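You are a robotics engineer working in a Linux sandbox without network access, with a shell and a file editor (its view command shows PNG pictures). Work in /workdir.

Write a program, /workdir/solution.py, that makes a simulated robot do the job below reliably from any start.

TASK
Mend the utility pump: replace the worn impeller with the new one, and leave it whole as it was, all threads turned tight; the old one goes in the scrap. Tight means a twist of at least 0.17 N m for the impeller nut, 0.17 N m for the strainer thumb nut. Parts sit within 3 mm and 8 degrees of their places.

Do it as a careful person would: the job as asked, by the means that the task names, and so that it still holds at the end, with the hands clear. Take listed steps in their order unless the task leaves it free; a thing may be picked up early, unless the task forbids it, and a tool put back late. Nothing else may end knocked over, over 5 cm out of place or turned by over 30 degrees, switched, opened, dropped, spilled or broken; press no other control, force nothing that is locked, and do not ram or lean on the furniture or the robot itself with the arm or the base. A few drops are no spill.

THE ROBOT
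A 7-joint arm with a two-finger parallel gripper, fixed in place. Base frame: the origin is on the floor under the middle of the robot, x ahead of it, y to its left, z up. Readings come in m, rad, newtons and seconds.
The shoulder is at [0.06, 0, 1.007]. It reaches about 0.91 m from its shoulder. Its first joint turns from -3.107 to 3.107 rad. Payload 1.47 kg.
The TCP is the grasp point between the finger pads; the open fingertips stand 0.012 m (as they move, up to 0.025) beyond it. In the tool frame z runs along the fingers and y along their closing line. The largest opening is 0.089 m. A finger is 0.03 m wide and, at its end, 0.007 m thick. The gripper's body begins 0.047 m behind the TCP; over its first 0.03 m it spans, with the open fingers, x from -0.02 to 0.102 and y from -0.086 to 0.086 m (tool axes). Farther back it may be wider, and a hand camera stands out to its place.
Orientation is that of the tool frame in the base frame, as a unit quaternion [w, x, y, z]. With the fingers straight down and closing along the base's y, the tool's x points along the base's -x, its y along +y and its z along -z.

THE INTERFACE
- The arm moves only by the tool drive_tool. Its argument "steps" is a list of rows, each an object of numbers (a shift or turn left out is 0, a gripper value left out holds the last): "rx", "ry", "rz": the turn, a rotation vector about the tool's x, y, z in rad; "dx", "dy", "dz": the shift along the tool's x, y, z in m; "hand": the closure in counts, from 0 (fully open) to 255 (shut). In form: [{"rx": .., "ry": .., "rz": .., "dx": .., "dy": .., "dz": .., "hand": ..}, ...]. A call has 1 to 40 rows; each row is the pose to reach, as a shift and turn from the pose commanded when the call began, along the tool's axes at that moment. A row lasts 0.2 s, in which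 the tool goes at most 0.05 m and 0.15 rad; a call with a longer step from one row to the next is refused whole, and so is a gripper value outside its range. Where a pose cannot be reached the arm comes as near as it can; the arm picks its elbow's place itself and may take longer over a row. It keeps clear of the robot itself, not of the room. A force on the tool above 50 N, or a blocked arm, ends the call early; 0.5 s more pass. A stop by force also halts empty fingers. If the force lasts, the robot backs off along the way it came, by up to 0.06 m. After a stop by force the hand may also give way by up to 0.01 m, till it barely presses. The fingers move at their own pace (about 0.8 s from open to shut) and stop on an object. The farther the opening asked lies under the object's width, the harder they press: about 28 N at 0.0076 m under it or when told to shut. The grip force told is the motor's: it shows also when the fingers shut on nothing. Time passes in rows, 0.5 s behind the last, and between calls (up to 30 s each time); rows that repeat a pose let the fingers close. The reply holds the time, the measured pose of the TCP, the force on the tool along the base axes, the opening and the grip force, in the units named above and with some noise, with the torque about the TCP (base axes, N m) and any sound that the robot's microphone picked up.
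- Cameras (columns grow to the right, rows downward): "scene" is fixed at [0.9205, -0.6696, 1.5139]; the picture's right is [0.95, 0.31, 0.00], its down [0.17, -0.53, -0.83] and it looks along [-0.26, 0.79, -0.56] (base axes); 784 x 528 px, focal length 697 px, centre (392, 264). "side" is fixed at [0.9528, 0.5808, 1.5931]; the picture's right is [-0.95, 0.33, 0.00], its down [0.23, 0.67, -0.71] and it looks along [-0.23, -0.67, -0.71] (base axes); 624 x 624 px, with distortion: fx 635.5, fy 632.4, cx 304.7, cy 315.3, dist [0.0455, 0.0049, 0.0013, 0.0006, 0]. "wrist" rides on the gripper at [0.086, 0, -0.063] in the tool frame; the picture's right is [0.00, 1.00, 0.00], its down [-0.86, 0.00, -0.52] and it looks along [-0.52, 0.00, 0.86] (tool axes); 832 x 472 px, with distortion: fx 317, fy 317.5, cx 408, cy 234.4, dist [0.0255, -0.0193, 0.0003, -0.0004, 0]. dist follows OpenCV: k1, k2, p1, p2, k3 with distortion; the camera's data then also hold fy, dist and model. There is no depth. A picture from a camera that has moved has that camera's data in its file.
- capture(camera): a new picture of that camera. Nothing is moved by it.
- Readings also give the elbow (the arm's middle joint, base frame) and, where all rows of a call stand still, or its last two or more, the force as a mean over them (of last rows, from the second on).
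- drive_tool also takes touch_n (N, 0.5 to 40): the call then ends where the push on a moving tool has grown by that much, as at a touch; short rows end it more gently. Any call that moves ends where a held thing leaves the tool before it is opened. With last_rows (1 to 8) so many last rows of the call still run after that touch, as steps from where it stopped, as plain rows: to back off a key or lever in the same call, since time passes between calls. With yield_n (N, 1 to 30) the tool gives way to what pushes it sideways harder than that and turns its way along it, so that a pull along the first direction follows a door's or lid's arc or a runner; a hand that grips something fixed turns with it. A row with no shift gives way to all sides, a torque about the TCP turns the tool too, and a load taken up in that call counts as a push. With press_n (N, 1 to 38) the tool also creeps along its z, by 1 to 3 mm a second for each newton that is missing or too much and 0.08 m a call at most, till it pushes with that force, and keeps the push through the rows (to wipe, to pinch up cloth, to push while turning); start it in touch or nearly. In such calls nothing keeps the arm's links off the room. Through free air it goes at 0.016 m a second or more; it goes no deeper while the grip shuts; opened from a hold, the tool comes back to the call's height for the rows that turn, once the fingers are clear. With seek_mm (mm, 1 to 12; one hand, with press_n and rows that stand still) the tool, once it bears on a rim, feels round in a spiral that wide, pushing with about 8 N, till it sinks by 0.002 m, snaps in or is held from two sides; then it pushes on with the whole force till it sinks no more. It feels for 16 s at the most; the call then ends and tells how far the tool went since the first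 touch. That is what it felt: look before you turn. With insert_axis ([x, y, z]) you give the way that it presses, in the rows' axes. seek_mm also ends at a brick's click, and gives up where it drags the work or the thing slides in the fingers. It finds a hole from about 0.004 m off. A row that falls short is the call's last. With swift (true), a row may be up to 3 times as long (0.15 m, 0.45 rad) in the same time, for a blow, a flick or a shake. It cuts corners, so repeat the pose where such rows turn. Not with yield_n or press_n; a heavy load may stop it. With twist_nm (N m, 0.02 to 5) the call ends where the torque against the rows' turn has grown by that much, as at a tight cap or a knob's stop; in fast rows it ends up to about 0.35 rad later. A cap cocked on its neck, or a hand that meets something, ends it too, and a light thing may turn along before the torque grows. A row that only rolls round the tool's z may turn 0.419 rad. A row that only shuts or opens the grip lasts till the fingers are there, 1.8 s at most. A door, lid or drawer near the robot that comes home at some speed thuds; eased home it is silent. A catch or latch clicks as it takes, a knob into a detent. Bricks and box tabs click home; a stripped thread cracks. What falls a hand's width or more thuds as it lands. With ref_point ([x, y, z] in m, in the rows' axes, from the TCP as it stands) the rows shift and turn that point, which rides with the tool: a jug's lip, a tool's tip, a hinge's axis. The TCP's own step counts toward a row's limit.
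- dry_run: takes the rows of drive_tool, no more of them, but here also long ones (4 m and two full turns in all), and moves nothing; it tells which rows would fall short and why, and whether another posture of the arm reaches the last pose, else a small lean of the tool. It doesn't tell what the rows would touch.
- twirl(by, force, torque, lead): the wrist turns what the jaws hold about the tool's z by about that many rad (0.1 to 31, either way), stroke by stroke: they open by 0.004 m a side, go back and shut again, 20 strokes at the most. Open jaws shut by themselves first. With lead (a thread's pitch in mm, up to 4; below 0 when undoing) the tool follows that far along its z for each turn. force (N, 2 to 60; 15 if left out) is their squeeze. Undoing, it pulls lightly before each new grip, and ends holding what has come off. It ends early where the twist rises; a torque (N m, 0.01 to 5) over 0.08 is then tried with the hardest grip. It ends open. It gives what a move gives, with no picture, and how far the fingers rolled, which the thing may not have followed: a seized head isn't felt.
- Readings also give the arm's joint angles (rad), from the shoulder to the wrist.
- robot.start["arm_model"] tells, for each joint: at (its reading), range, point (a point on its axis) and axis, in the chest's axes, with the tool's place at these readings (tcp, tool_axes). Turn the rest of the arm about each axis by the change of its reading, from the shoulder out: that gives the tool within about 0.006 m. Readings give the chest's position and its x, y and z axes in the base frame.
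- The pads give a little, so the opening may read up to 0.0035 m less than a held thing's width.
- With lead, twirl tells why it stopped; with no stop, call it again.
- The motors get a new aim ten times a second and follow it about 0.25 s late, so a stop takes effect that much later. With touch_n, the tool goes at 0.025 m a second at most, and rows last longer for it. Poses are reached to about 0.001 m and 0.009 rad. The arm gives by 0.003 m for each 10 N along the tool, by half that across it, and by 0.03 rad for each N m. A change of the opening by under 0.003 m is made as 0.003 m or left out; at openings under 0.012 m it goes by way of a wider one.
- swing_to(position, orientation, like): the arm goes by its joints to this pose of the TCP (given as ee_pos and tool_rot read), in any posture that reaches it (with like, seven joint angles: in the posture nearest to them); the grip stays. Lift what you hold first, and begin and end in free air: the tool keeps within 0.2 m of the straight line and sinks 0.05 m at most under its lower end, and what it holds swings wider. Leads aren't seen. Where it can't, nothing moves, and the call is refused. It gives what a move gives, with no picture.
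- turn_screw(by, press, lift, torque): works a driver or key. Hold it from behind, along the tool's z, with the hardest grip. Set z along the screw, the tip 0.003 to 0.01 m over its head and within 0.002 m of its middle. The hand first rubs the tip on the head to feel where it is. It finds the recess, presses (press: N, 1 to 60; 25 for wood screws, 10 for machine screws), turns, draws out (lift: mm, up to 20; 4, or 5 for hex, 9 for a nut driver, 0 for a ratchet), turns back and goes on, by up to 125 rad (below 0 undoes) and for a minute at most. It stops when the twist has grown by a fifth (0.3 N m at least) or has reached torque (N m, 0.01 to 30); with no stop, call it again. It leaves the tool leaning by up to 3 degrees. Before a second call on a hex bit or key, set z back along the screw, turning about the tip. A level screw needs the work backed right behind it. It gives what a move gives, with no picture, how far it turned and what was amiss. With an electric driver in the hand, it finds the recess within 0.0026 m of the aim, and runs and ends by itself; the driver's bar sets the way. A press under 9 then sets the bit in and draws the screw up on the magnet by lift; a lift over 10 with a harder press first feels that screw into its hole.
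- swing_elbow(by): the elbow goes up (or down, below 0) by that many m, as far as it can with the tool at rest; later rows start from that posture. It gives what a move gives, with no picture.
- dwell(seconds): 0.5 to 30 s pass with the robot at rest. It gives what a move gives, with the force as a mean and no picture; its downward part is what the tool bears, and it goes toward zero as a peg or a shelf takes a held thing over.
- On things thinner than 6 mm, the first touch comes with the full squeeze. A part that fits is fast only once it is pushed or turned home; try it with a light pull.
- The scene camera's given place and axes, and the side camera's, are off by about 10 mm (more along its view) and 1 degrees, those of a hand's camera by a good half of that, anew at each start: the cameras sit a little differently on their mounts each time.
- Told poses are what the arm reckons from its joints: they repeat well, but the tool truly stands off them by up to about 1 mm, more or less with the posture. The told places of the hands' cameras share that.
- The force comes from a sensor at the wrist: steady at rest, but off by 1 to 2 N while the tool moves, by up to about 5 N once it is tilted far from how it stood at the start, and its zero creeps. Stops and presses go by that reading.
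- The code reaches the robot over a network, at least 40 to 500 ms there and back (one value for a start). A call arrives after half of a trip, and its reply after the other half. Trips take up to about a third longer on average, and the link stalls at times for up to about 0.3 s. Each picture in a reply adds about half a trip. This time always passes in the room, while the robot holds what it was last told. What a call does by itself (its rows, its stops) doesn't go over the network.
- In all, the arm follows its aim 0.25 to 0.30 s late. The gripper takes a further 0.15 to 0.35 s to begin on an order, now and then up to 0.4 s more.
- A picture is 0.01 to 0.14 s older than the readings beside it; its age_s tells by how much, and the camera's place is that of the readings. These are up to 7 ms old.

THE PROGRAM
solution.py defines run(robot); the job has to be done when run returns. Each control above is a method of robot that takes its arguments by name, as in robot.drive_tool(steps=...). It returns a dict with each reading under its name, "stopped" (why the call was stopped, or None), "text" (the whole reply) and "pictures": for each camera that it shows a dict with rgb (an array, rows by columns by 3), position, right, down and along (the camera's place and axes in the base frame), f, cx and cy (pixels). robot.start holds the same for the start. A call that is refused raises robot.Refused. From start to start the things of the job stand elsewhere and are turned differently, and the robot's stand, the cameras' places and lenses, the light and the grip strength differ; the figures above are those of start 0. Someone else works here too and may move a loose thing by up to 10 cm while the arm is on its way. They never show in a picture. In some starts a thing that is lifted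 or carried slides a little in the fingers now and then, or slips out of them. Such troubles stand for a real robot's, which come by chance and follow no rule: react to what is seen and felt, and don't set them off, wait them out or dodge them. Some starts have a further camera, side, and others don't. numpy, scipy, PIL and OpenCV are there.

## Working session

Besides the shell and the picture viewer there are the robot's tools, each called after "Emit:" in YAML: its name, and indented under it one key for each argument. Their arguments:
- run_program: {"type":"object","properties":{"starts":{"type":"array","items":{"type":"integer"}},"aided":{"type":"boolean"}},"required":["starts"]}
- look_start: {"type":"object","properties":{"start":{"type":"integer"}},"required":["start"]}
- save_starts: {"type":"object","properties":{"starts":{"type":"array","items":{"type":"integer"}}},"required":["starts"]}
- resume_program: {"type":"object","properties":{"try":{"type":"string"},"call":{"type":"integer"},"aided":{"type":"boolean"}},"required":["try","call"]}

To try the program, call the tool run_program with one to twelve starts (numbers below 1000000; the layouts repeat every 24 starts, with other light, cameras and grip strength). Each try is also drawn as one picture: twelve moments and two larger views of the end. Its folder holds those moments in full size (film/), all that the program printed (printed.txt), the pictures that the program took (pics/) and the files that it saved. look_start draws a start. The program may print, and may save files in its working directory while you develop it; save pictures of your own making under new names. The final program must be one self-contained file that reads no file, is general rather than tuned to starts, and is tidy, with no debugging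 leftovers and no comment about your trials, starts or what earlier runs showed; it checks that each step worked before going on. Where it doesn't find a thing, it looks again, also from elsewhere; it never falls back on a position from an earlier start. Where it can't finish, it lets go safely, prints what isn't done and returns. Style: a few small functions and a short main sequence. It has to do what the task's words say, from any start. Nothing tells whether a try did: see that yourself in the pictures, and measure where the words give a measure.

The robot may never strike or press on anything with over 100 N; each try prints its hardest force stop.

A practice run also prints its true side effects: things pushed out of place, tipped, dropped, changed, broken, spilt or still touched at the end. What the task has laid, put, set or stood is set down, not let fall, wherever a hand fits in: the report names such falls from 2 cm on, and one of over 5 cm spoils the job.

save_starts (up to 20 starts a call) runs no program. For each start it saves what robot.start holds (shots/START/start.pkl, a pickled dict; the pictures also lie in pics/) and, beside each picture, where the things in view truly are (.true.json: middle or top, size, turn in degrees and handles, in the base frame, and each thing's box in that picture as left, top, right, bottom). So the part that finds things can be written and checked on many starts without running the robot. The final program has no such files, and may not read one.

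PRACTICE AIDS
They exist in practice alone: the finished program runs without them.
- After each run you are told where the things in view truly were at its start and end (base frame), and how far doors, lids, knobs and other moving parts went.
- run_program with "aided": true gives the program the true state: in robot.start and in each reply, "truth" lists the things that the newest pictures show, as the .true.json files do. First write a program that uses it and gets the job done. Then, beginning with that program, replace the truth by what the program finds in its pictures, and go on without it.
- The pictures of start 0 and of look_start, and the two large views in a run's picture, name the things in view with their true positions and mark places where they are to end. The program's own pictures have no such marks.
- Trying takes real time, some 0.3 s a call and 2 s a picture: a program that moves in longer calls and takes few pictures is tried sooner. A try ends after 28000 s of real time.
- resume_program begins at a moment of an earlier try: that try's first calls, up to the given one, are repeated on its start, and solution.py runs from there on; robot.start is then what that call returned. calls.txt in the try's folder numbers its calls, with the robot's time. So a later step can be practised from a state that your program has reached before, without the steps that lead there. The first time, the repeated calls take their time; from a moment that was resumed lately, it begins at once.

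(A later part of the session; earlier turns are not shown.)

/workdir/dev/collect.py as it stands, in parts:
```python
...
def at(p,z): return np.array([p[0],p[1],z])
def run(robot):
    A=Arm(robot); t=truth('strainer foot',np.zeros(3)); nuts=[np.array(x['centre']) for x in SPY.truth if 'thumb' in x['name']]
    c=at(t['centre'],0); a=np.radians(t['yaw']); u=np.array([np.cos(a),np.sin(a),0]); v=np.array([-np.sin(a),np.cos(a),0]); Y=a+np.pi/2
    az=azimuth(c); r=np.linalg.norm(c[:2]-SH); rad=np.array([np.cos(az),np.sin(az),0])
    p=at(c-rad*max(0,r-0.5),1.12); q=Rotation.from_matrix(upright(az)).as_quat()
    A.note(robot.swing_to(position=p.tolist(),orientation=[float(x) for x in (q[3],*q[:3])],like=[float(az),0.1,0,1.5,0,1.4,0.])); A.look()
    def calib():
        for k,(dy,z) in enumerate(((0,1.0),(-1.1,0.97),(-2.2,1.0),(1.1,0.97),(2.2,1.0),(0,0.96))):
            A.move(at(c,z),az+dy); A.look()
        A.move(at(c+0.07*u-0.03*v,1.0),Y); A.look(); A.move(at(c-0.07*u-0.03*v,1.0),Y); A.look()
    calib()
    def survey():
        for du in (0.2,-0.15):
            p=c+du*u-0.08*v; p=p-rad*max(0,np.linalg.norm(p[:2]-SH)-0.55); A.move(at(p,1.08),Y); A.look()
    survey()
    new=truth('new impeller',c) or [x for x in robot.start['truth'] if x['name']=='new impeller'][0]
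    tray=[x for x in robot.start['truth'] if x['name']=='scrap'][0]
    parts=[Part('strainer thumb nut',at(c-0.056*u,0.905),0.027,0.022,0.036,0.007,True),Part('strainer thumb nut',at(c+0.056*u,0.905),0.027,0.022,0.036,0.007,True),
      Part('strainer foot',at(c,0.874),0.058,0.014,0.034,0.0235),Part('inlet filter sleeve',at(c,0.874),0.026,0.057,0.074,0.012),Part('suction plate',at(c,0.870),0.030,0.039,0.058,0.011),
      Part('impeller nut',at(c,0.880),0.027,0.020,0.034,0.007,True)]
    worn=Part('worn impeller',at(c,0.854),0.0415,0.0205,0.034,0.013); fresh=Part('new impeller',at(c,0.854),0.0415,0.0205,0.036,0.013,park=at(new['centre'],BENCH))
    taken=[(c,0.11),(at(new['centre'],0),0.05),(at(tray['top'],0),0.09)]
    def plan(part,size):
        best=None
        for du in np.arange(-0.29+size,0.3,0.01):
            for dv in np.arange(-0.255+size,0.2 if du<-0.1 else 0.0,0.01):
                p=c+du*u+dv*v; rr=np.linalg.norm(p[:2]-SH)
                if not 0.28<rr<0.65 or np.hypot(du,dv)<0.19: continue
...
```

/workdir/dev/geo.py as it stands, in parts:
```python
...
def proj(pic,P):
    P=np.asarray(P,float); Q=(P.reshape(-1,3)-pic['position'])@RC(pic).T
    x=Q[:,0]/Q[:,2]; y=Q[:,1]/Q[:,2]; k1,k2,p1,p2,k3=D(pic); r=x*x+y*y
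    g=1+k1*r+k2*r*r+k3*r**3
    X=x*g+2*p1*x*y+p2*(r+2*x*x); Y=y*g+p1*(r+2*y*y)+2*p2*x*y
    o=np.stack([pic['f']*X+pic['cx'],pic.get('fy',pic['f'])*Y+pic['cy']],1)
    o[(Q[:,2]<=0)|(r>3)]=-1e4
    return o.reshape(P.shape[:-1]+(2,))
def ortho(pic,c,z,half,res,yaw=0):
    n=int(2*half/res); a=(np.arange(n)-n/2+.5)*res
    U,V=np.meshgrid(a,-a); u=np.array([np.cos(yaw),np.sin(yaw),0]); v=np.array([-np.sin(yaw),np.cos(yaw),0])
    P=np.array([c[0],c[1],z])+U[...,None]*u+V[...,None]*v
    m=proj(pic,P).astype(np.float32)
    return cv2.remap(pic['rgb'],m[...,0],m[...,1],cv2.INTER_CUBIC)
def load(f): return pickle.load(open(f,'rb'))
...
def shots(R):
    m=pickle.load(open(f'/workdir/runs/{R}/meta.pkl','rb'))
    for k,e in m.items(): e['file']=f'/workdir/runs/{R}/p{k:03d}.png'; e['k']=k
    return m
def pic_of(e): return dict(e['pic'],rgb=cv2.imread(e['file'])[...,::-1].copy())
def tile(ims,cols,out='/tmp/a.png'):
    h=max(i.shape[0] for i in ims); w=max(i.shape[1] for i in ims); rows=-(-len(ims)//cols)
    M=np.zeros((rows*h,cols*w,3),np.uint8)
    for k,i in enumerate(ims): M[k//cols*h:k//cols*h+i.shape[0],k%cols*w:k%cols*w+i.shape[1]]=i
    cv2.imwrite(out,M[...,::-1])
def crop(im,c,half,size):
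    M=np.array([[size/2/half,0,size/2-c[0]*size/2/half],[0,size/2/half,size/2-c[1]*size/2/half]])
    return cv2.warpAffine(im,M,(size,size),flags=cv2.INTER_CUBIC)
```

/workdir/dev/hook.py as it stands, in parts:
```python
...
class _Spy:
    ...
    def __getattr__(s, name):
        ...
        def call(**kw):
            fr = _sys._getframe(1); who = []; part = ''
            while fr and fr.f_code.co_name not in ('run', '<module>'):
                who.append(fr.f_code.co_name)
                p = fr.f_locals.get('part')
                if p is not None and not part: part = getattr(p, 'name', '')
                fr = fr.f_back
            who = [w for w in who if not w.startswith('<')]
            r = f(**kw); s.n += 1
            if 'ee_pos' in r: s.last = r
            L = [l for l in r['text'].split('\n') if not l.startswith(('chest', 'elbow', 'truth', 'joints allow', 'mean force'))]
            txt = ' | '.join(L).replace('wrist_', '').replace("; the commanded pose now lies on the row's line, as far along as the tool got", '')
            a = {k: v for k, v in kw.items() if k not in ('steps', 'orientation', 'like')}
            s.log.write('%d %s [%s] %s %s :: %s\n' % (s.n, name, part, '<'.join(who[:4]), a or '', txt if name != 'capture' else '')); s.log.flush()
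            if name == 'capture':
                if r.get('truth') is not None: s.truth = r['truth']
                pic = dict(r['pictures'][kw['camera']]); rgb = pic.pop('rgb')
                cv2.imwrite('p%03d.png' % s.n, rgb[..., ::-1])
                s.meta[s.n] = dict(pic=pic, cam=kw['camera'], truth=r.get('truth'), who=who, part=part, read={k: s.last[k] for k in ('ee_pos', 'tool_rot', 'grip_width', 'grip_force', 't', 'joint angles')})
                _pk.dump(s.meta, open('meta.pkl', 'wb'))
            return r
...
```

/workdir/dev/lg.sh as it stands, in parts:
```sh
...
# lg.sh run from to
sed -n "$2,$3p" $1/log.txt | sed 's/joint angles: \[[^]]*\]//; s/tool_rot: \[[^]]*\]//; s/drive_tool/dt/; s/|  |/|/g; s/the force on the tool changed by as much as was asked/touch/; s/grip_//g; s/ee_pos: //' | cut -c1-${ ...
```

View /tmp/a.png

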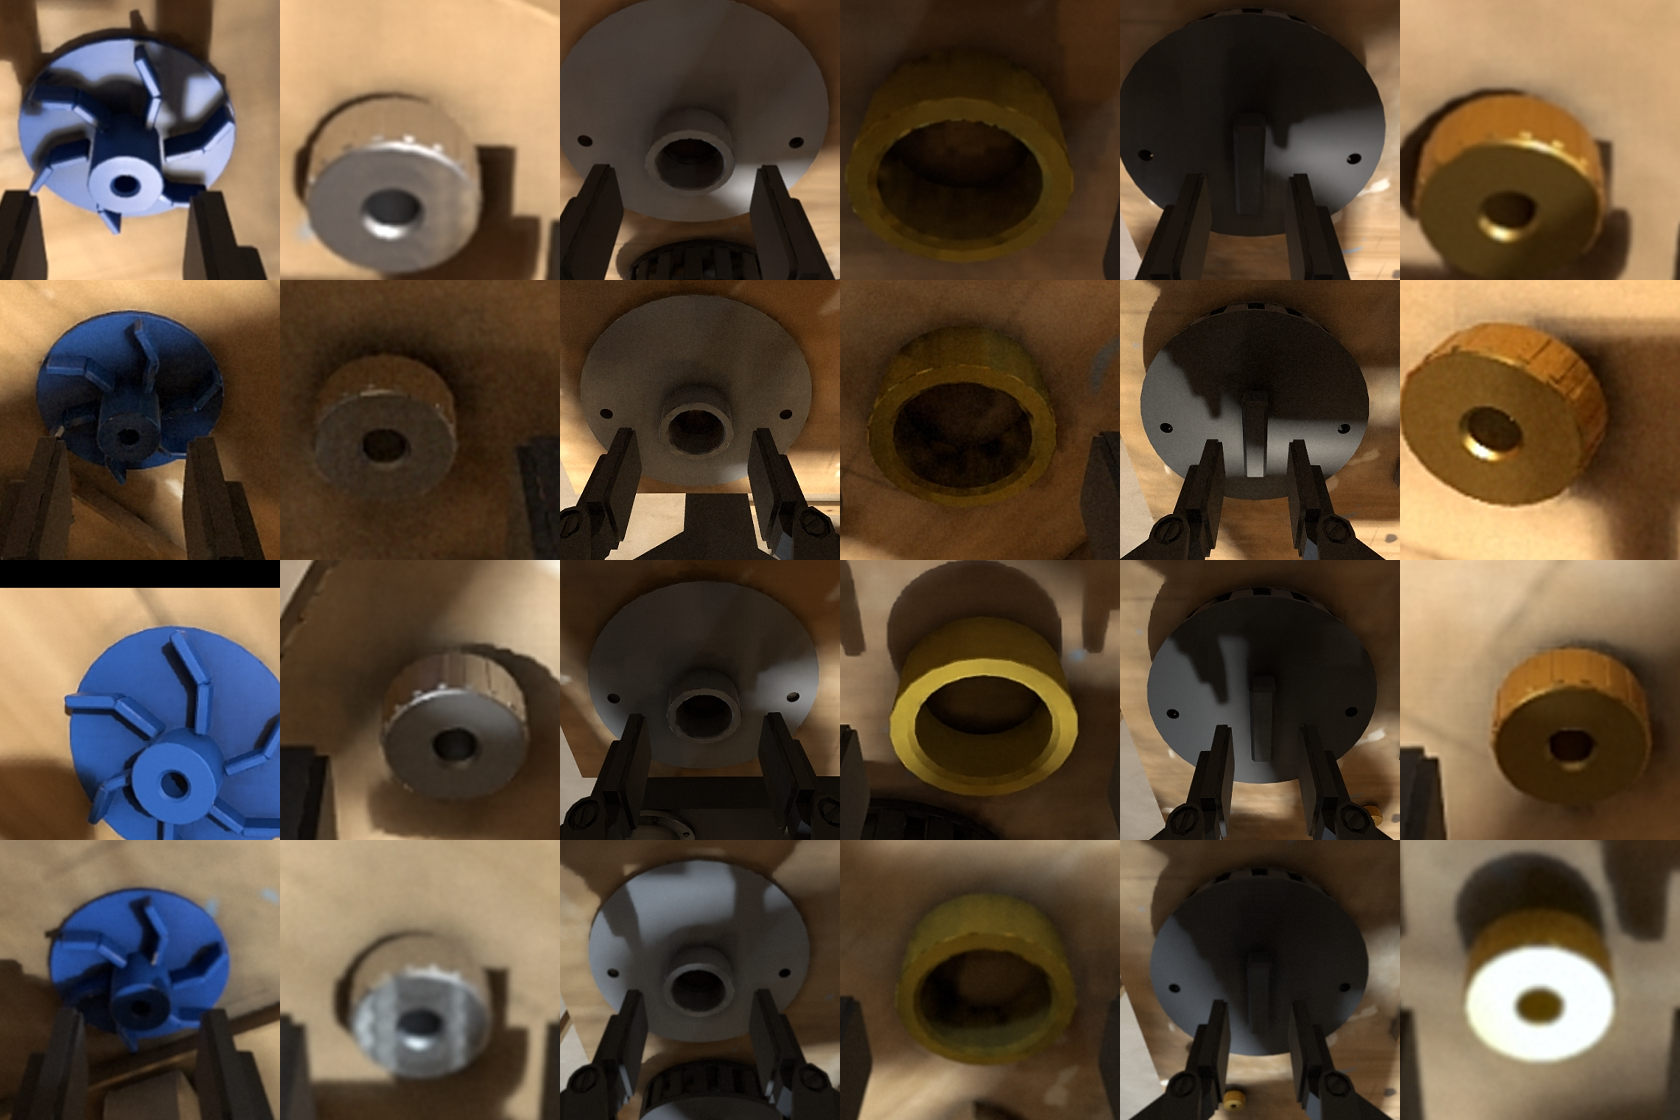

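```bash
cd /workdir/dev; cat > v_core.py <<'E'
import cv2
import numpy as np
from scipy.optimize import least_squares
from scipy.spatial.transform import Rotation

UP = np.array([0.0, 0.0, 1.0])
CAMERA_IN_TOOL = np.array([0.086, 0.0, -0.063])


def wrap(angle, period=2 * np.pi):
    return (angle + period / 2) % period - period / 2


def heading(angle):
    return np.array([np.cos(angle), np.sin(angle), 0.0])


def at_height(point, z):
    return np.array([point[0], point[1], z])


def fingertip(width):
    """How far the fingertips stand beyond the TCP at this opening."""
    return np.interp(width, [0.022, 0.035, 0.05, 0.07, 0.089], [0.025, 0.0245, 0.0226, 0.0187, 0.012])


def make_pose(position, yaw=0.0):
    """A pose is x, y, z, yaw and a small lean about the base's x and y."""
    return np.array([*position, yaw, 0.0, 0.0])


def turn_of(pose):
    return (Rotation.from_rotvec([pose[4], pose[5], 0]) * Rotation.from_rotvec(pose[3] * UP)).as_matrix()


def ring(radius, z, x=0.0, wall=0, count=None):
    """Edge samples (point, tangent, wall normal); a wall's edge shows only while it faces the camera."""
    angle = np.linspace(0, 2 * np.pi, count or int(np.clip(4000 * radius, 24, 90)), endpoint=False)
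    out = np.stack([np.cos(angle), np.sin(angle), 0 * angle], 1)
    return np.hstack([radius * out + [x, 0, z], np.cross(UP, out), wall * out])


def line(start, end, count=12):
    start, end = np.array(start), np.array(end)
    along = (end - start) / np.linalg.norm(end - start)
    return np.array([[*p, *along, 0, 0, 0] for p in np.linspace(start, end, count + 2)[1:-1]])


def edge_tensor(tones, blur):
    """Per pixel: the double-angle direction of the colour gradient, and its energy."""
    red, green, blue = cv2.split(cv2.GaussianBlur(tones, (0, 0), blur))
    channels = cv2.merge([(red + 2 * green + blue) / 4, 1.5 * (red - green), 1.5 * (blue - green)])
    gx, gy = (cv2.Sobel(channels, -1, *order, scale=1 / 8) for order in ((1, 0), (0, 1)))
    xx, yy, xy = ((a * b).sum(2) for a, b in ((gx, gx), (gy, gy), (gx, gy)))
    return cv2.merge([xx - yy, 2 * xy, xx + yy])


def sample(image, pixels):
    pixels = np.asarray(pixels, np.float32)
    return cv2.remap(image, pixels[..., 0], pixels[..., 1], cv2.INTER_LINEAR, borderMode=cv2.BORDER_REPLICATE)


class View:
    """A picture with its camera; mount corrects the camera's told place and axes."""

    def __init__(self, picture, mount=np.zeros(6), hand=None):
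        self.picture, self.hand = picture, hand
        self.tones = np.log(picture["rgb"].astype(np.float32) + 10)
        self.edges = edge_tensor(self.tones, 1.0)
        self.set_mount(mount)

    def set_mount(self, mount):
        told = np.array([self.picture[axis] for axis in ("right", "down", "along")], float).T
        self.eye = self.picture["position"] + told @ mount[:3]
        self.axes = told @ Rotation.from_rotvec(mount[3:]).as_matrix()

    def project(self, points):
        x, y, depth = np.moveaxis((points - self.eye) @ self.axes, -1, 0)
        x, y = (np.clip(value / np.maximum(depth, 1e-3), -1.6, 1.6) for value in (x, y))
        k1, k2, p1, p2, k3 = self.picture.get("dist", np.zeros(5))
        r2 = x * x + y * y
        gain = 1 + r2 * (k1 + r2 * (k2 + r2 * k3))
        x, y = x * gain + 2 * p1 * x * y + p2 * (r2 + 2 * x * x), y * gain + 2 * p2 * x * y + p1 * (r2 + 2 * y * y)
        f = self.picture["f"]
        return np.stack([f * x + self.picture["cx"], self.picture.get("fy", f) * y + self.picture["cy"]], -1)

    def shows(self, points):
        """Which points lie in the picture and not behind a finger."""
        pixels = self.project(points)
        shown = ((pixels > 4) & (pixels < np.array(self.tones.shape[1::-1]) - 5)).all(-1)
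        if self.hand:
            tcp, axes, width = self.hand
            ray = (points - tcp) @ axes - CAMERA_IN_TOOL
            for x in (0.016, 0.0, -0.016):
                share = np.clip((x - CAMERA_IN_TOOL[0]) / np.minimum(ray[..., 0], -1e-6), 0, 1)
                px, py, pz = np.moveaxis(CAMERA_IN_TOOL + share[..., None] * ray, -1, 0)
                behind_tip, aside = fingertip(width) + 0.002 - pz, np.abs(py) - width / 2
                shown &= ~((abs(px) < 0.017) & (behind_tip > 0) & (aside > -0.001) & (aside < 0.009 + 0.4 * behind_tip))
        return shown


def placed(view, model, pose):
    """The model's edge samples that show at this pose: the rows, their pixels and their normals there."""
    turn = turn_of(pose)
    points = model[:, :3] @ turn.T + pose[:3]
    sight = view.eye - points
    facing = (model[:, 6:] @ turn.T * sight).sum(1) >= 0.15 * np.linalg.norm(sight, axis=1) * model[:, 6:].any(1)
    keep = facing & view.shows(points)
    pixels = view.project(points[keep])
    tangents = view.project(points[keep] + 1e-4 * model[keep, 3:6] @ turn.T) - pixels
    normals = tangents[:, ::-1] * [1, -1] / (np.linalg.norm(tangents, axis=1, keepdims=True) + 1e-9)
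    return model[keep], pixels, normals


def across(view, pixels, normals):
    """Edge energy across the given normals, and how well the edges there line up with them (-1 to 1)."""
    cos2, sin2, energy = np.moveaxis(sample(view.edges, pixels), -1, 0)
    nx, ny = normals[:, :1], normals[:, 1:]
    aligned = cos2 * (nx * nx - ny * ny) + sin2 * 2 * nx * ny
    return np.maximum(energy + aligned, 0) / 2, aligned / (energy + EDGE_FLOOR ** 2)


EDGE_FLOOR = 0.015


def match(view, model, pose, span):
    """For each sample, the nearest clear edge within span pixels: points, pixels, normals and weights."""
    rows, pixels, normals = placed(view, model, pose)
    if not len(rows):
        return rows[:, :3], pixels, normals, np.zeros(0)
    offsets = np.arange(-span - 0.5, span + 0.6, 0.5)
    energy, aligned = across(view, pixels[:, None] + offsets[:, None] * normals[:, None], normals)
    size = np.sqrt(energy)
    before, here, after = size[:, :-2], size[:, 1:-1], size[:, 2:]
    merit = (here > before) & (here >= after)
    merit = merit * np.sqrt(here) * np.maximum(aligned[:, 1:-1], 0) * np.exp(-(offsets[1:-1] / span) ** 2)
    best = np.arange(len(rows)), merit.argmax(1)
    shift = offsets[1:-1][best[1]] + 0.25 * (after - before)[best] / np.maximum((2 * here - before - after)[best], 1e-9)
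    weights = (merit[best] > 0) * np.maximum(aligned[:, 1:-1][best], 0)
    return rows[:, :3], pixels + np.clip(shift, -span, span)[:, None] * normals, normals, weights


def misfit(view, pose, matches):
    points, pixels, normals, weights = matches
    return weights * ((view.project(points @ turn_of(pose).T + pose[:3]) - pixels) * normals).sum(1)


def agreement(view, model, pose):
    """The share of the model's visible edges that the picture bears out."""
    matches = match(view, model, pose, 2)
    weights = matches[3]
    off = misfit(view, pose, matches) / np.maximum(weights, 1e-6)
    return (weights * np.exp(-(off / 1.5) ** 2)).sum() / max(len(weights), 0.35 * len(model))


def refine(view, model, pose, slack, spans=(5, 3, 2)):
    """Moves the pose onto the picture's edges; slack is how far each of its numbers may be off."""
    start, slack = pose, np.array(slack)
    free, step = np.flatnonzero(slack), np.zeros(np.count_nonzero(slack))
    moved = lambda step: start + np.eye(6)[free].T @ step * slack
    for span in spans:
        matches = match(view, model, moved(step), span)
        step = least_squares(lambda s: np.append(misfit(view, moved(s), matches), s), step,
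                             loss="soft_l1", f_scale=0.5, max_nfev=15).x
    return moved(step)


def floor_plan(centre, z, reach, cell):
    steps = np.arange(-reach, reach + cell / 2, cell)
    x, y = np.meshgrid(centre[0] + steps, centre[1] + steps)
    return np.stack([x, y, np.full_like(x, z)], -1)


def edge_votes(view, rings, centre, reach, cell):
    """For each place on a grid around the centre, how well the rings fit the picture there."""
    half = int(np.hypot(rings[:, 0], rings[:, 1]).max() / cell) + 2
    grid = floor_plan(centre, centre[2], reach + half * cell, cell)
    rings = rings[rings[:, 6:] @ (view.eye - centre) >= 0]
    votes, seen = np.zeros((2, *grid.shape[:2]), np.float32)
    for z in np.unique(rings[:, 2]):
        plane = grid + z * UP
        tensor = edge_tensor(sample(view.tones, view.project(plane)), 1.0)
        shown = view.shows(plane).astype(np.float32)
        kernels = np.zeros((3, 2 * half + 1, 2 * half + 1), np.float32)
        x, y, _, tx, ty = rings[rings[:, 2] == z, :5].T
        cells = np.rint(y / cell).astype(int) + half, np.rint(x / cell).astype(int) + half
        for kernel, value in zip(kernels, (ty * ty - tx * tx, -2 * tx * ty, 1)):
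            np.add.at(kernel, cells, value)
        scale = shown / (tensor[..., 2] + (1.5 * EDGE_FLOOR) ** 2)
        votes += sum(cv2.filter2D(tensor[..., k] * scale, -1, kernels[k]) for k in (0, 1))
        seen += cv2.filter2D(shown, -1, kernels[2])
    inner = slice(half, -half), slice(half, -half)
    return grid[inner], (votes / np.maximum(seen, 0.6 * len(rings)))[inner]


def peaks(grid, votes, count, apart):
    votes = votes.copy()
    for _ in range(count):
        best = grid[np.unravel_index(votes.argmax(), votes.shape)]
        yield best
        votes[np.linalg.norm(grid - best, axis=-1) < apart] = -np.inf
E
cat > t_cal.py <<'E'
from geo import *
from v_core import *
np.set_printoptions(precision=2,suppress=True,linewidth=200)
def hand_of(e):
    r=e['read']; w,*x=r['tool_rot']; return np.array(r['ee_pos']),Rotation.from_quat([*x,w]).as_matrix(),r['grip_width']
def pump_model(q):
    return np.vstack([ring(q[0],0)]+[r for x in (-q[4],q[4]) for r in (ring(q[1],q[3],x),ring(q[2],q[5],x))])
Q=[0.07,0.0107,0.0035,0.0137,0.056,0.014]
def first(view,c,yaw):
    M=pump_model(Q); grid,votes=edge_votes(view,ring(0.07,0),c,0.03,0.0015)
    p=next(peaks(grid,votes,1,0.01)); 
    pose=refine(view,M[:90],make_pose(p,yaw),[.005,.005,.01,0,0,0],(5,3))
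    return refine(view,M,pose,[.005,.005,.01,.05,.02,.02],(6,4,3,2))
if __name__=='__main__':
  out={}
  for R in ('011_start2','011_start5','011_start16','011_start7'):
    m=shots(R); es=[e for e in m.values() if e['who'][1]=='calib']
    t=[t for t in es[0]['truth'] if t['name']=='strainer foot'][0]; c=at_height(t['centre'],0.905); yaw=np.radians(t['yaw'])
    V=[View(pic_of(e),hand=hand_of(e)) for e in es]; M=pump_model(Q)
    poses=[first(v,c,yaw) for v in V]
    print(R,[round(agreement(v,M,p),2) for v,p in zip(V,poses)])
    x=np.zeros(9); 
    def unpack(x):
        for v in V: v.set_mount(x[:6]*[.005,.005,.005,.01,.01,.01])
        return make_pose(c+[x[6]*.01,x[7]*.01,0],yaw+x[8]*.05)
    for it in range(4):
        ms=[match(v,M,p,2) for v,p in zip(V,poses)]
        x=least_squares(lambda x:np.concatenate([misfit(v,p,a) for p in [unpack(x)] for v,a in zip(V,ms)]+[x[:6]]),x,loss='soft_l1',f_scale=.5).x
        poses=[unpack(x)]*len(V)
    print(' mount mm',x[:3]*5,'deg',x[3:6]*.573,'pump mm',x[6:8]*10,'deg',x[8]*2.86,[round(agreement(v,M,p),2) for v,p in zip(V,poses)])
    out[R]=x[:6]*[.005,.005,.005,.01,.01,.01]
    for a,b in ((0,90),(90,132),(132,156),(156,198),(198,222)):
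        r=np.concatenate([misfit(v,poses[0],mm)/np.maximum(mm[3],1e-3) for v in V for mm in [match(v,M[a:b],poses[0],3)]]); print('   res',a,round(np.median(r),2),round(np.median(abs(r)),2),end='')
    print(); print('   per view',np.array([(refine(v,M,poses[0],[.005,.005,0,0,0,0])-poses[0])[:2]*1e3 for v in V]).ravel())
  pickle.dump(out,open('mounts.pkl','wb'))
E
time python3 t_cal.py
```

```text
Traceback (most recent call last):
  File "/workdir/dev/t_cal.py", line 17, in <module>
    m=shots(R); es=[e for e in m.values() if e['who'][1]=='calib']
                                             ~~~~~~~~^^^
IndexError: list index out of range

real	0m0.497s
user	0m0.515s
sys	0m0.082s
```

```bash
cd /workdir/dev; sed -i "s/e\['file'\]=f/e['who']+=['']*3; e['file']=f/" geo.py; time python3 t_cal.py
```

```text
011_start2 [np.float64(0.23), np.float64(0.16), np.float64(0.26), np.float64(0.16), np.float64(0.2), np.float64(0.22), np.float64(0.26), np.float64(0.13)]
 mount mm [ 5.49 -1.61  8.14] deg [ 0.45  0.64 -5.92] pump mm [-6.22 -0.3 ] deg 5.3543997731531885 [np.float64(0.11), np.float64(0.21), np.float64(0.21), np.float64(0.19), np.float64(0.14), np.float64(0.14), np.float64(0.23), np.float64(0.13)]
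   res 0 0.0 0.69   res 90 0.0 0.5   res 132 0.0 0.0   res 156 0.0 0.22   res 198 0.0 0.56
   per view [ 2.29  0.71 -0.24 -0.48 -0.13  0.37  0.02 -0.54  0.53  0.42 -0.87  1.04  0.32  0.51 -0.09 -0.04]
011_start5 [np.float64(0.6), np.float64(0.47), np.float64(0.51), np.float64(0.46), np.float64(0.49), np.float64(0.5), np.float64(0.57), np.float64(0.55)]
 mount mm [ 2.58  0.99 -4.64] deg [ 0.09  0.5  -0.17] pump mm [ 0.17 -2.26] deg 0.15046148993779213 [np.float64(0.57), np.float64(0.54), np.float64(0.56), np.float64(0.49), np.float64(0.49), np.float64(0.5), np.float64(0.54), np.float64(0.53)]
   res 0 -0.07 0.36   res 90 1.48 1.65   res 132 -0.21 0.46   res 156 1.4 1.56   res 198 0.0 0.78
   per view [-0.23 -0.14  0.09  0.33 -0.13  0.04  0.01  0.06 -0.13 -0.06 -0.14 -0.28 -0.13  0.16  0.22 -0.1 ]
011_start16 [np.float64(0.56), np.float64(0.58), np.float64(0.57), np.float64(0.45), np.float64(0.57), np.float64(0.54), np.float64(0.52), np.float64(0.39)]
 mount mm [-2.67 -3.51 -4.66] deg [ 0.19 -0.07  0.51] pump mm [-1.48  1.14] deg -0.3891914352653167 [np.float64(0.54), np.float64(0.54), np.float64(0.55), np.float64(0.5), np.float64(0.47), np.float64(0.47), np.float64(0.51), np.float64(0.47)]
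   res 0 -0.15 0.43   res 90 1.8 1.85   res 132 -0.34 0.58   res 156 1.75 1.78   res 198 0.0 0.74
   per view [ 0.17 -0.12  0.11 -0.19  0.2   0.06  0.01 -0.13  0.02  0.35 -0.33 -0.43 -0.19  0.11  0.2   0.06]
011_start7 [np.float64(0.36), np.float64(0.24), np.float64(0.39), np.float64(0.22), np.float64(0.24), np.float64(0.19), np.float64(0.24), np.float64(0.29)]
 mount mm [ 3.72 -1.89 -2.9 ] deg [-0.86 -0.49 -0.12] pump mm [1.17 1.57] deg -1.1597223747664755 [np.float64(0.29), np.float64(0.2), np.float64(0.34), np.float64(0.18), np.float64(0.22), np.float64(0.3), np.float64(0.15), np.float64(0.19)]
   res 0 0.0 0.66   res 90 0.0 0.34   res 132 0.0 0.41   res 156 0.0 0.76   res 198 0.0 0.3
   per view [-0.33 -0.42  0.92  0.71 -0.14  0.17  0.47  0.5   0.61 -0.66  0.15  0.05 -1.58 -2.06  0.23  0.24]
real	0m3.481s
user	0m4.417s
sys	0m0.192s
```

```bash
cd /workdir/dev; cat > dbg.py <<'E'
from geo import *
def overlay(view,model,pose,placed,half=None,size=400,c=None):
    rows,px,n=placed(view,model,pose)
    allpx=view.project(np.array([pose[:3]]))[0] if not len(px) else (px.min(0)+px.max(0))/2
    c=allpx if c is None else c
    half=half or (max(np.ptp(px,axis=0).max()*0.6,25) if len(px) else 100)
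    im=crop(view.picture['rgb'],c,half,size); im=(255*(im/max(np.percentile(im,99),40)).clip(0,1)**0.7).astype(np.uint8)
    for p in (px-c)*size/2/half+size/2: cv2.circle(im,(int(p[0]*8),int(p[1]*8)),10,(0,255,0),-1,cv2.LINE_AA,3)
    return im
E
python3 - <<'E'
from t_cal import *
from dbg import overlay
ims=[]
for R in ('011_start2','011_start5','011_start16','011_start7'):
    m=shots(R); es=[e for e in m.values() if e['who'][1]=='calib']
    t=[t for t in es[0]['truth'] if t['name']=='strainer foot'][0]; c=at_height(t['centre'],0.905); yaw=np.radians(t['yaw'])
    e=es[1]; v=View(pic_of(e),hand=hand_of(e)); p=first(v,c,yaw); M=pump_model(Q); print((p-make_pose(c,yaw))*1000)
    ims+=[overlay(v,M,p,placed,size=380)]
    ims+=[overlay(v,M[90:156],p,placed,size=380)]
tile(ims,4)
E
```

```text
[ -4.28   1.73   0.08 -17.71  14.05  21.28]
[ 2.37  1.7  -4.31  3.65 16.73 26.21]
[ -6.4   -3.6   -1.79 -13.05   6.71   6.88]
[ 6.2   3.87  0.37 18.98 -9.83 -2.76]
```

View /tmp/a.png

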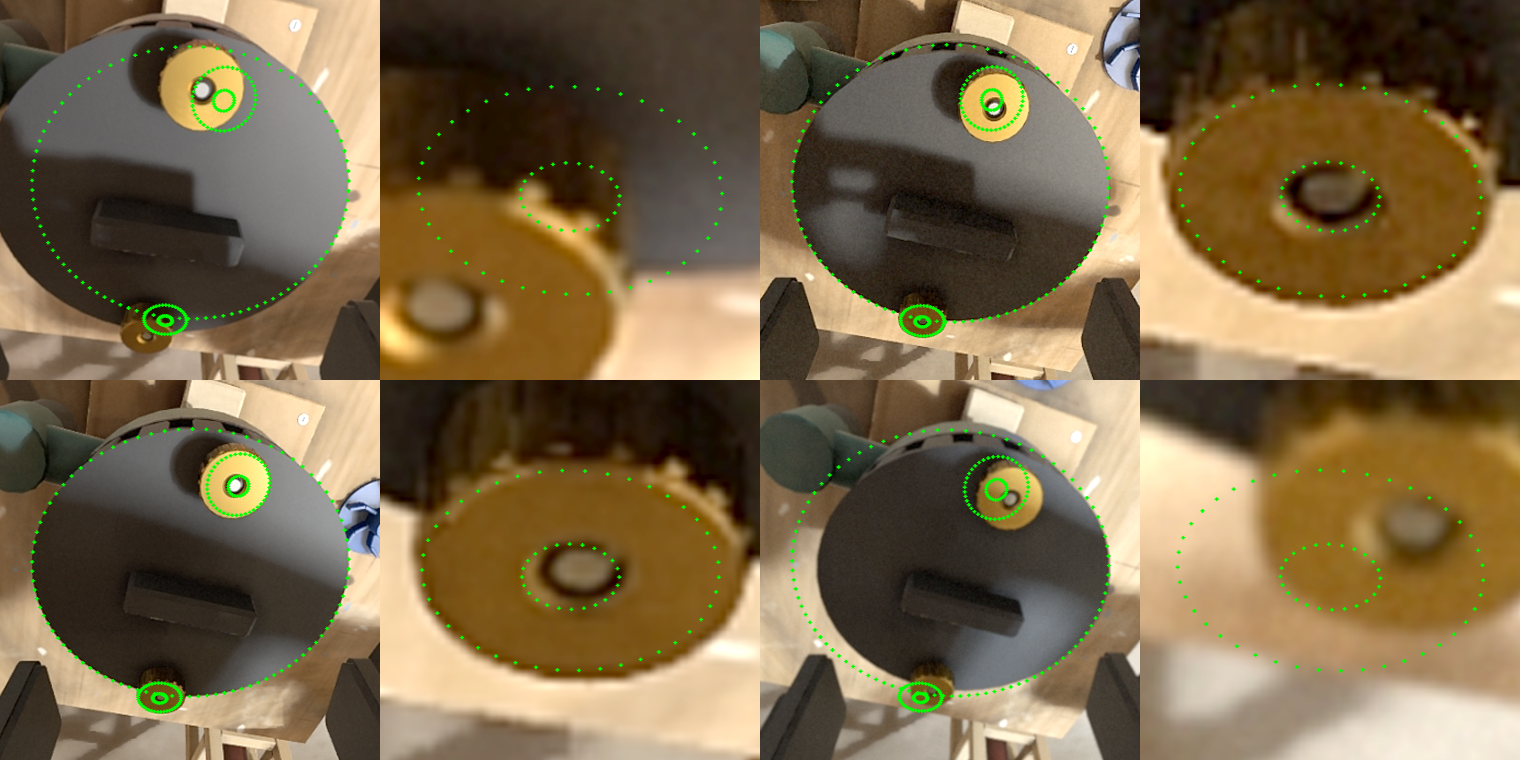

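```bash
cd /workdir/dev; cat > t_cal.py <<'E'
from geo import *
from v_core import *
np.set_printoptions(precision=2,suppress=True,linewidth=200)
def hand_of(e):
    r=e['read']; w,*x=r['tool_rot']; return np.array(r['ee_pos']),Rotation.from_quat([*x,w]).as_matrix(),r['grip_width']
def pump_model(q):
    return np.vstack([ring(q[0],0,count=90)]+[r for x in (-q[4],q[4]) for r in (ring(q[1],q[3],x,count=42),ring(q[2],q[5],x,count=24))])
Q=[0.07,0.0114,0.003,0.0137,0.056,0.0135]
def first(view,c,yaw):
    M=pump_model(Q); best=[]
    for dz in np.arange(-0.021,0.022,0.003):
        grid,votes=edge_votes(view,ring(0.07,0),c+dz*UP,0.03,0.0015)
        best.append((votes.max(),tuple(next(peaks(grid,votes,1,0.01)))))
    out=[]
    for _,p in sorted(best)[-3:]:
        pose=refine(view,M[:90],make_pose(p,yaw),[.005,.005,.01,0,0,0],(5,3))
        pose=refine(view,M,pose,[.005,.005,.01,.05,.02,.02],(6,4,3,2)); out.append((agreement(view,M,pose),pose))
    return max(out,key=lambda a:a[0])[1]
if __name__=='__main__':
  out={}
  for R in ('011_start2','011_start5','011_start16','011_start7'):
    m=shots(R); es=[e for e in m.values() if e['who'][1]=='calib']
    t=[t for t in es[0]['truth'] if t['name']=='strainer foot'][0]; c=at_height(t['centre'],0.905); yaw=np.radians(t['yaw'])
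    V=[View(pic_of(e),hand=hand_of(e)) for e in es]; M=pump_model(Q)
    poses=[first(v,c,yaw) for v in V]; f0=[(v.picture['f'],v.picture['fy'],v.picture['cx'],v.picture['cy']) for v in V][0]
    print(R,np.array([agreement(v,M,p) for v,p in zip(V,poses)]))
    for free_q,free_f in ((0,0),(1,0),(1,1)):
        x=np.zeros(19); 
        def unpack(x):
            for v in V: 
                v.set_mount(x[:6]*[.005,.005,.005,.01,.01,.01]); v.picture.update(f=f0[0]*(1+x[15]*.01*free_f),fy=f0[1]*(1+x[15]*.01*free_f),cx=f0[2]+x[16]*free_f,cy=f0[3]+x[17]*free_f)
            return make_pose(c+[x[6]*.01,x[7]*.01,0],yaw+x[8]*.05), pump_model(np.array(Q)+x[9:15]*.001*free_q)
        for it in range(4):
            ms=[match(v,np.hstack([M[:,:9]]),p,2) for v,p in zip(V,poses)]
            idx=[np.array([np.abs(M[:,:3]-r).sum(1).argmin() for r in a[0]]) for a in ms]
            x=least_squares(lambda x:np.concatenate([misfit(v,p,(MM[i,:3],*a[1:])) for p,MM in [unpack(x)] for v,a,i in zip(V,ms,idx)]+[x*.3]),x,loss='soft_l1',f_scale=.5).x
            p,M=unpack(x); poses=[p]*len(V)
        print(' mount mm',x[:3]*5,'deg',x[3:6]*.573,'pump mm',x[6:8]*10,'deg %.2f'%(x[8]*2.86),'q',np.array(Q)*1e3+x[9:15],'f',x[15:18],'agr %.3f'%np.mean([agreement(v,M,p) for v,p in zip(V,poses)]))
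        if not free_f:
            out[R]=x[:6]*[.005,.005,.005,.01,.01,.01]
            print('   per view',np.array([(refine(v,M,poses[0],[.005,.005,0,0,0,0])-poses[0])[:2]*1e3 for v in V]).ravel())
  pickle.dump(out,open('mounts.pkl','wb'))
E
time python3 t_cal.py
```

```text
011_start2 [0.67 0.63 0.62 0.62 0.59 0.66 0.65 0.59]
 mount mm [ 4.01 -3.4  16.38] deg [-0.12  0.26 -0.38] pump mm [-0.47  0.6 ] deg 0.39 q [70.  11.4  3.  13.7 56.  13.5] f [0. 0. 0.] agr 0.605
   per view [-0.13 -0.12  0.28  0.02 -0.23  0.05  0.07  0.06  0.01 -0.05 -0.11  0.09 -0.08  0.18 -0.03 -0.2 ]
 mount mm [ 4.14 -3.35 16.54] deg [-0.13  0.2  -0.26] pump mm [-0.54  0.63] deg -0.26 q [69.86 11.88  2.47 13.78 55.86 13.03] f [0. 0. 0.] agr 0.721
   per view [-0.14 -0.1   0.23  0.06 -0.17 -0.01  0.03  0.14 -0.01  0.16 -0.07  0.04 -0.04 -0.02 -0.04  0.02]
 mount mm [ 4.2  -3.53 17.15] deg [-0.13  0.17 -0.28] pump mm [-0.55  0.68] deg -0.25 q [69.87 11.95  2.21 13.58 55.96 13.24] f [-0.45 -0.07 -0.3 ] agr 0.750
011_start5 [0.7  0.69 0.7  0.63 0.64 0.64 0.7  0.68]
 mount mm [ 2.78 -1.07 -4.5 ] deg [-0.46  0.45 -0.19] pump mm [ 0.19 -2.22] deg 0.11 q [70.  11.4  3.  13.7 56.  13.5] f [0. 0. 0.] agr 0.652
   per view [-0.06 -0.08  0.18  0.25 -0.12  0.02 -0.01  0.1  -0.11 -0.02  0.14 -0.19  0.01 -0.06  0.01 -0.02]
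 mount mm [ 2.82 -0.44 -4.35] deg [-0.3   0.43 -0.16] pump mm [ 0.16 -2.24] deg -0.08 q [69.85 11.89  3.47 13.78 55.91 13.28] f [0. 0. 0.] agr 0.735
   per view [-0.12 -0.17  0.18  0.27 -0.03 -0.05 -0.    0.23 -0.22  0.    0.07 -0.3   0.   -0.05  0.02 -0.03]
 mount mm [ 2.75 -0.41 -3.26] deg [-0.25  0.44 -0.15] pump mm [ 0.16 -2.25] deg -0.09 q [69.84 11.89  3.52 13.69 55.93 13.23] f [-0.67 -0.05 -0.14] agr 0.738
011_start16 [0.69 0.7  0.67 0.67 0.64 0.64 0.68 0.63]
 mount mm [-2.74 -5.19 -4.55] deg [-0.28 -0.05  0.45] pump mm [-1.48  1.12] deg -0.05 q [70.  11.4  3.  13.7 56.  13.5] f [0. 0. 0.] agr 0.649
   per view [ 0.13 -0.1  -0.01 -0.12  0.23  0.02 -0.06 -0.04 -0.17  0.31 -0.1  -0.03 -0.11  0.06 -0.11  0.05]
 mount mm [-2.82 -4.45 -4.15] deg [-0.1  -0.03  0.41] pump mm [-1.48  1.09] deg -0.11 q [69.73 11.92  3.01 13.53 55.76 14.27] f [0. 0. 0.] agr 0.723
   per view [ 0.21 -0.08 -0.06 -0.02  0.29  0.03 -0.06 -0.1  -0.15  0.24 -0.18 -0.11  0.1   0.06 -0.13  0.07]
 mount mm [-2.54 -4.67 -2.94] deg [0.12 0.01 0.42] pump mm [-1.46  1.09] deg -0.15 q [69.73 11.96  3.06 13.39 55.8  14.15] f [-0.7   0.81 -1.59] agr 0.726
011_start7 [0.62 0.65 0.62 0.63 0.62 0.63 0.63 0.62]
 mount mm [  0.12  -4.32 -11.47] deg [-0.82 -0.14  0.44] pump mm [1.5  1.56] deg -0.68 q [70.  11.4  3.  13.7 56.  13.5] f [0. 0. 0.] agr 0.588
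   per view [-0.31  0.11  0.02 -0.42 -0.05 -0.1  -0.02 -0.13  0.11  0.06 -0.03  0.06  0.06  0.11  0.03 -0.3 ]
 mount mm [ -0.08  -3.86 -10.82] deg [-0.69 -0.08  0.31] pump mm [1.5  1.47] deg -0.11 q [69.64 12.16  2.28 13.11 55.91 13.37] f [0. 0. 0.] agr 0.729
   per view [-0.17  0.02  0.19 -0.2   0.02 -0.07  0.03 -0.02  0.23  0.24 -0.12 -0.03 -0.04  0.04 -0.07  0.05]
 mount mm [-0.34 -4.08 -7.92] deg [-0.54 -0.1   0.3 ] pump mm [1.53 1.5 ] deg -0.05 q [69.61 12.16  2.28 12.91 55.92 13.15] f [-1.7  -0.58 -1.05] agr 0.738
real	0m13.764s
user	0m19.938s
sys	0m0.144s
```

```bash
cd /workdir/dev; cat > t_dim.py <<'E'
from t_cal import *
from dbg import overlay
mounts=pickle.load(open('mounts.pkl','rb'))
def nutm(q): return np.vstack([ring(q[0],q[1],count=44),ring(q[2],q[3],count=24),ring(q[4],0.0005,wall=1,count=40)])
def slv(q): return np.vstack([ring(q[0],q[1],count=70),ring(q[2],q[3],count=70),ring(q[4],0,wall=1,count=60)])
def plate(q): return np.vstack([ring(q[0],q[1],count=90),ring(q[2],q[3],count=50),ring(q[4],q[3],count=50),ring(q[5],q[1],q[6],count=24),ring(q[5],q[1],-q[6],count=24)])
def strn(q): return np.vstack([ring(q[0],0.031,count=90),ring(q[1],0.031,q[2],count=24),ring(q[1],0.031,-q[2],count=24)]+[line((x,-q[4],q[5]),(x,q[4],q[5])) for x in (-q[3],q[3])]+[line((-q[3],y,q[5]),(q[3],y,q[5]),4) for y in (-q[4],q[4])])
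def imp(q): return np.vstack([ring(q[0],q[1],count=80),ring(q[2],q[3],count=40),ring(q[4],q[3],count=24)])
P={'strainer thumb nut':(nutm,[.0119,.0137,.0032,.0135,.012]),'impeller nut':(nutm,[.0108,.0137,.0032,.0135,.011]),'inlet filter sleeve':(slv,[.029,.024,.0225,.024,.029]),
'suction plate':(plate,[.07,.004,.0195,.022,.0145,.0033,.056]),'strainer foot':(strn,[.0698,.0033,.056,.007,.025,.047]),'new impeller':(imp,[.034,.003,.0105,.026,.0037])}
ims=[]
for name,(fn,q0) in P.items():
    q0=np.array(q0); M=fn(q0); V=[]; poses=[]; T=[]; RR=[]
    for R in mounts:
        m=shots(R)
        for e in [e for e in m.values() if e['part']==name and e['who'][1]=='take']:
            ts=[t for t in e['truth'] if t['name']==name]
            if not ts or e['read']['ee_pos'][2]>0.9: continue
            t=min(ts,key=lambda t:np.linalg.norm(np.array(t['centre'])-e['read']['ee_pos']))
            v=View(pic_of(e),mounts[R],hand_of(e)); c=at_height(t['centre'],0.74)
            grid,votes=edge_votes(v,M[:90] if name[-4:] in('foot','late') else M,c,0.008,0.0007)
            p=refine(v,M,make_pose(next(peaks(grid,votes,1,.01)),np.radians(t['yaw'])),[.003,.003,0,.03*(name[-4:] in('foot','late')),0,0]); V.append(v); poses.append(p); T.append(c); RR.append(R[9:])
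    q=q0.copy()
    for it in range(5):
        M=fn(q); ms=[match(v,M,p,3 if it<2 else 2) for v,p in zip(V,poses)]
        idx=[np.array([np.abs(M[:,:3]-r).sum(1).argmin() for r in a[0]]) for a in ms]
        def res(x):
            MM=fn(q0+x[:len(q0)]*.001); d=x[len(q0):].reshape(-1,2)*.001
            return np.concatenate([misfit(v,p+[*dd,0,0,0,0],(MM[i,:3],*a[1:])) for v,p,dd,a,i in zip(V,poses,d,ms,idx)]+[x[:len(q0)]*1.0])
        x=least_squares(res,np.append((q-q0)*1e3,np.zeros(2*len(V))),loss='soft_l1',f_scale=.5,max_nfev=10).x; q=q0+x[:len(q0)]*.001
        poses=[p+[*dd,0,0,0,0] for p,dd in zip(poses,x[len(q0):].reshape(-1,2)*.001)]
    M=fn(q); print(name,q*1e3,'agr',np.array([agreement(v,M,p) for v,p in zip(V,poses)]))
    print('   err',' '.join('%s:%.1f,%.1f'%(r,*((p[:2]-t[:2])*1e3)) for r,p,t in zip(RR,poses,T)))
    ims.append(overlay(V[-1],M,poses[-1],placed,size=450))
    if name=='new impeller':
        o=[ortho(dict(v.picture,position=v.eye,right=v.axes[:,0],down=v.axes[:,1],along=v.axes[:,2]),p[:3],0.74+z,0.04,0.04/225,p[3]) for v,p in ((V[4],poses[4]),) for z in (.011,.014,.017)]
tile(ims+o,3)
E
time python3 t_dim.py
```

```text
strainer thumb nut [12.08 11.26  3.36 10.73 11.52] agr [0.72 0.72 0.75 0.76 0.72 0.72 0.73 0.75 0.79 0.79 0.76 0.84 0.85 0.83 0.66 0.68 0.71 0.71]
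   err 2:0.5,1.2 2:1.4,1.9 2:0.8,1.3 2:1.8,1.7 5:0.7,0.1 5:2.8,-1.2 5:0.9,-1.0 5:1.4,0.1 5:0.1,-0.1 5:0.1,1.0 16:-0.1,1.9 16:0.2,2.3 16:-1.6,-0.8 16:-1.4,-1.5 7:-0.2,0.2 7:-0.9,0.5 7:0.2,1.0 7:-0.8,0.8
impeller nut [11.1  13.63  3.28 13.28  9.27] agr [0.76 0.75 0.66 0.64 0.84 0.7  0.68 0.62]
   err 2:-1.4,0.9 2:-1.3,1.2 5:0.2,-1.8 5:0.6,-1.7 16:-1.8,1.3 16:-2.1,1.4 7:1.6,0.5 7:2.3,1.4
inlet filter sleeve [29.24 23.67 23.21 24.71 29.26] agr [0.72 0.68 0.65 0.57 0.8  0.78 0.71 0.7 ]
   err 2:0.2,1.3 2:0.1,0.9 5:-0.1,-2.1 5:0.3,-1.9 16:-2.2,0.4 16:-2.1,0.5 7:1.3,0.9 7:1.5,0.6
suction plate [70.    4.22 20.72 22.05 15.81  3.56 55.98] agr [0.89 0.82 0.86 0.76 0.89 0.8  0.82 0.78]
   err 2:0.0,0.6 2:0.3,0.6 5:0.6,-2.0 5:-0.0,-2.1 16:-1.2,0.8 16:-1.3,1.1 7:1.1,1.5 7:1.4,1.4
strainer foot [69.87  3.57 56.07  6.87 26.05 47.2 ] agr [0.88 0.84 0.87 0.84 0.84 0.88 0.72 0.76]
   err 2:0.0,1.2 2:-0.3,1.0 5:-0.1,-1.5 5:-0.2,-1.6 16:-1.9,1.0 16:-2.0,0.9 7:1.6,1.3 7:1.1,1.0
new impeller [36.13  3.28 10.92 25.43  3.36] agr [0.77 0.71 0.79 0.71 0.83 0.16 0.84 0.75 0.77 0.73]
   err 2:-1.5,0.8 2:-1.4,0.6 5:-0.0,-1.7 5:-0.1,-1.3 16:-1.4,0.9 16:6.5,-4.9 16:-1.8,1.5 16:-1.3,1.4 7:1.3,1.3 7:1.2,1.2
real	0m7.620s
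user	0m11.639s
sys	0m0.214s
```

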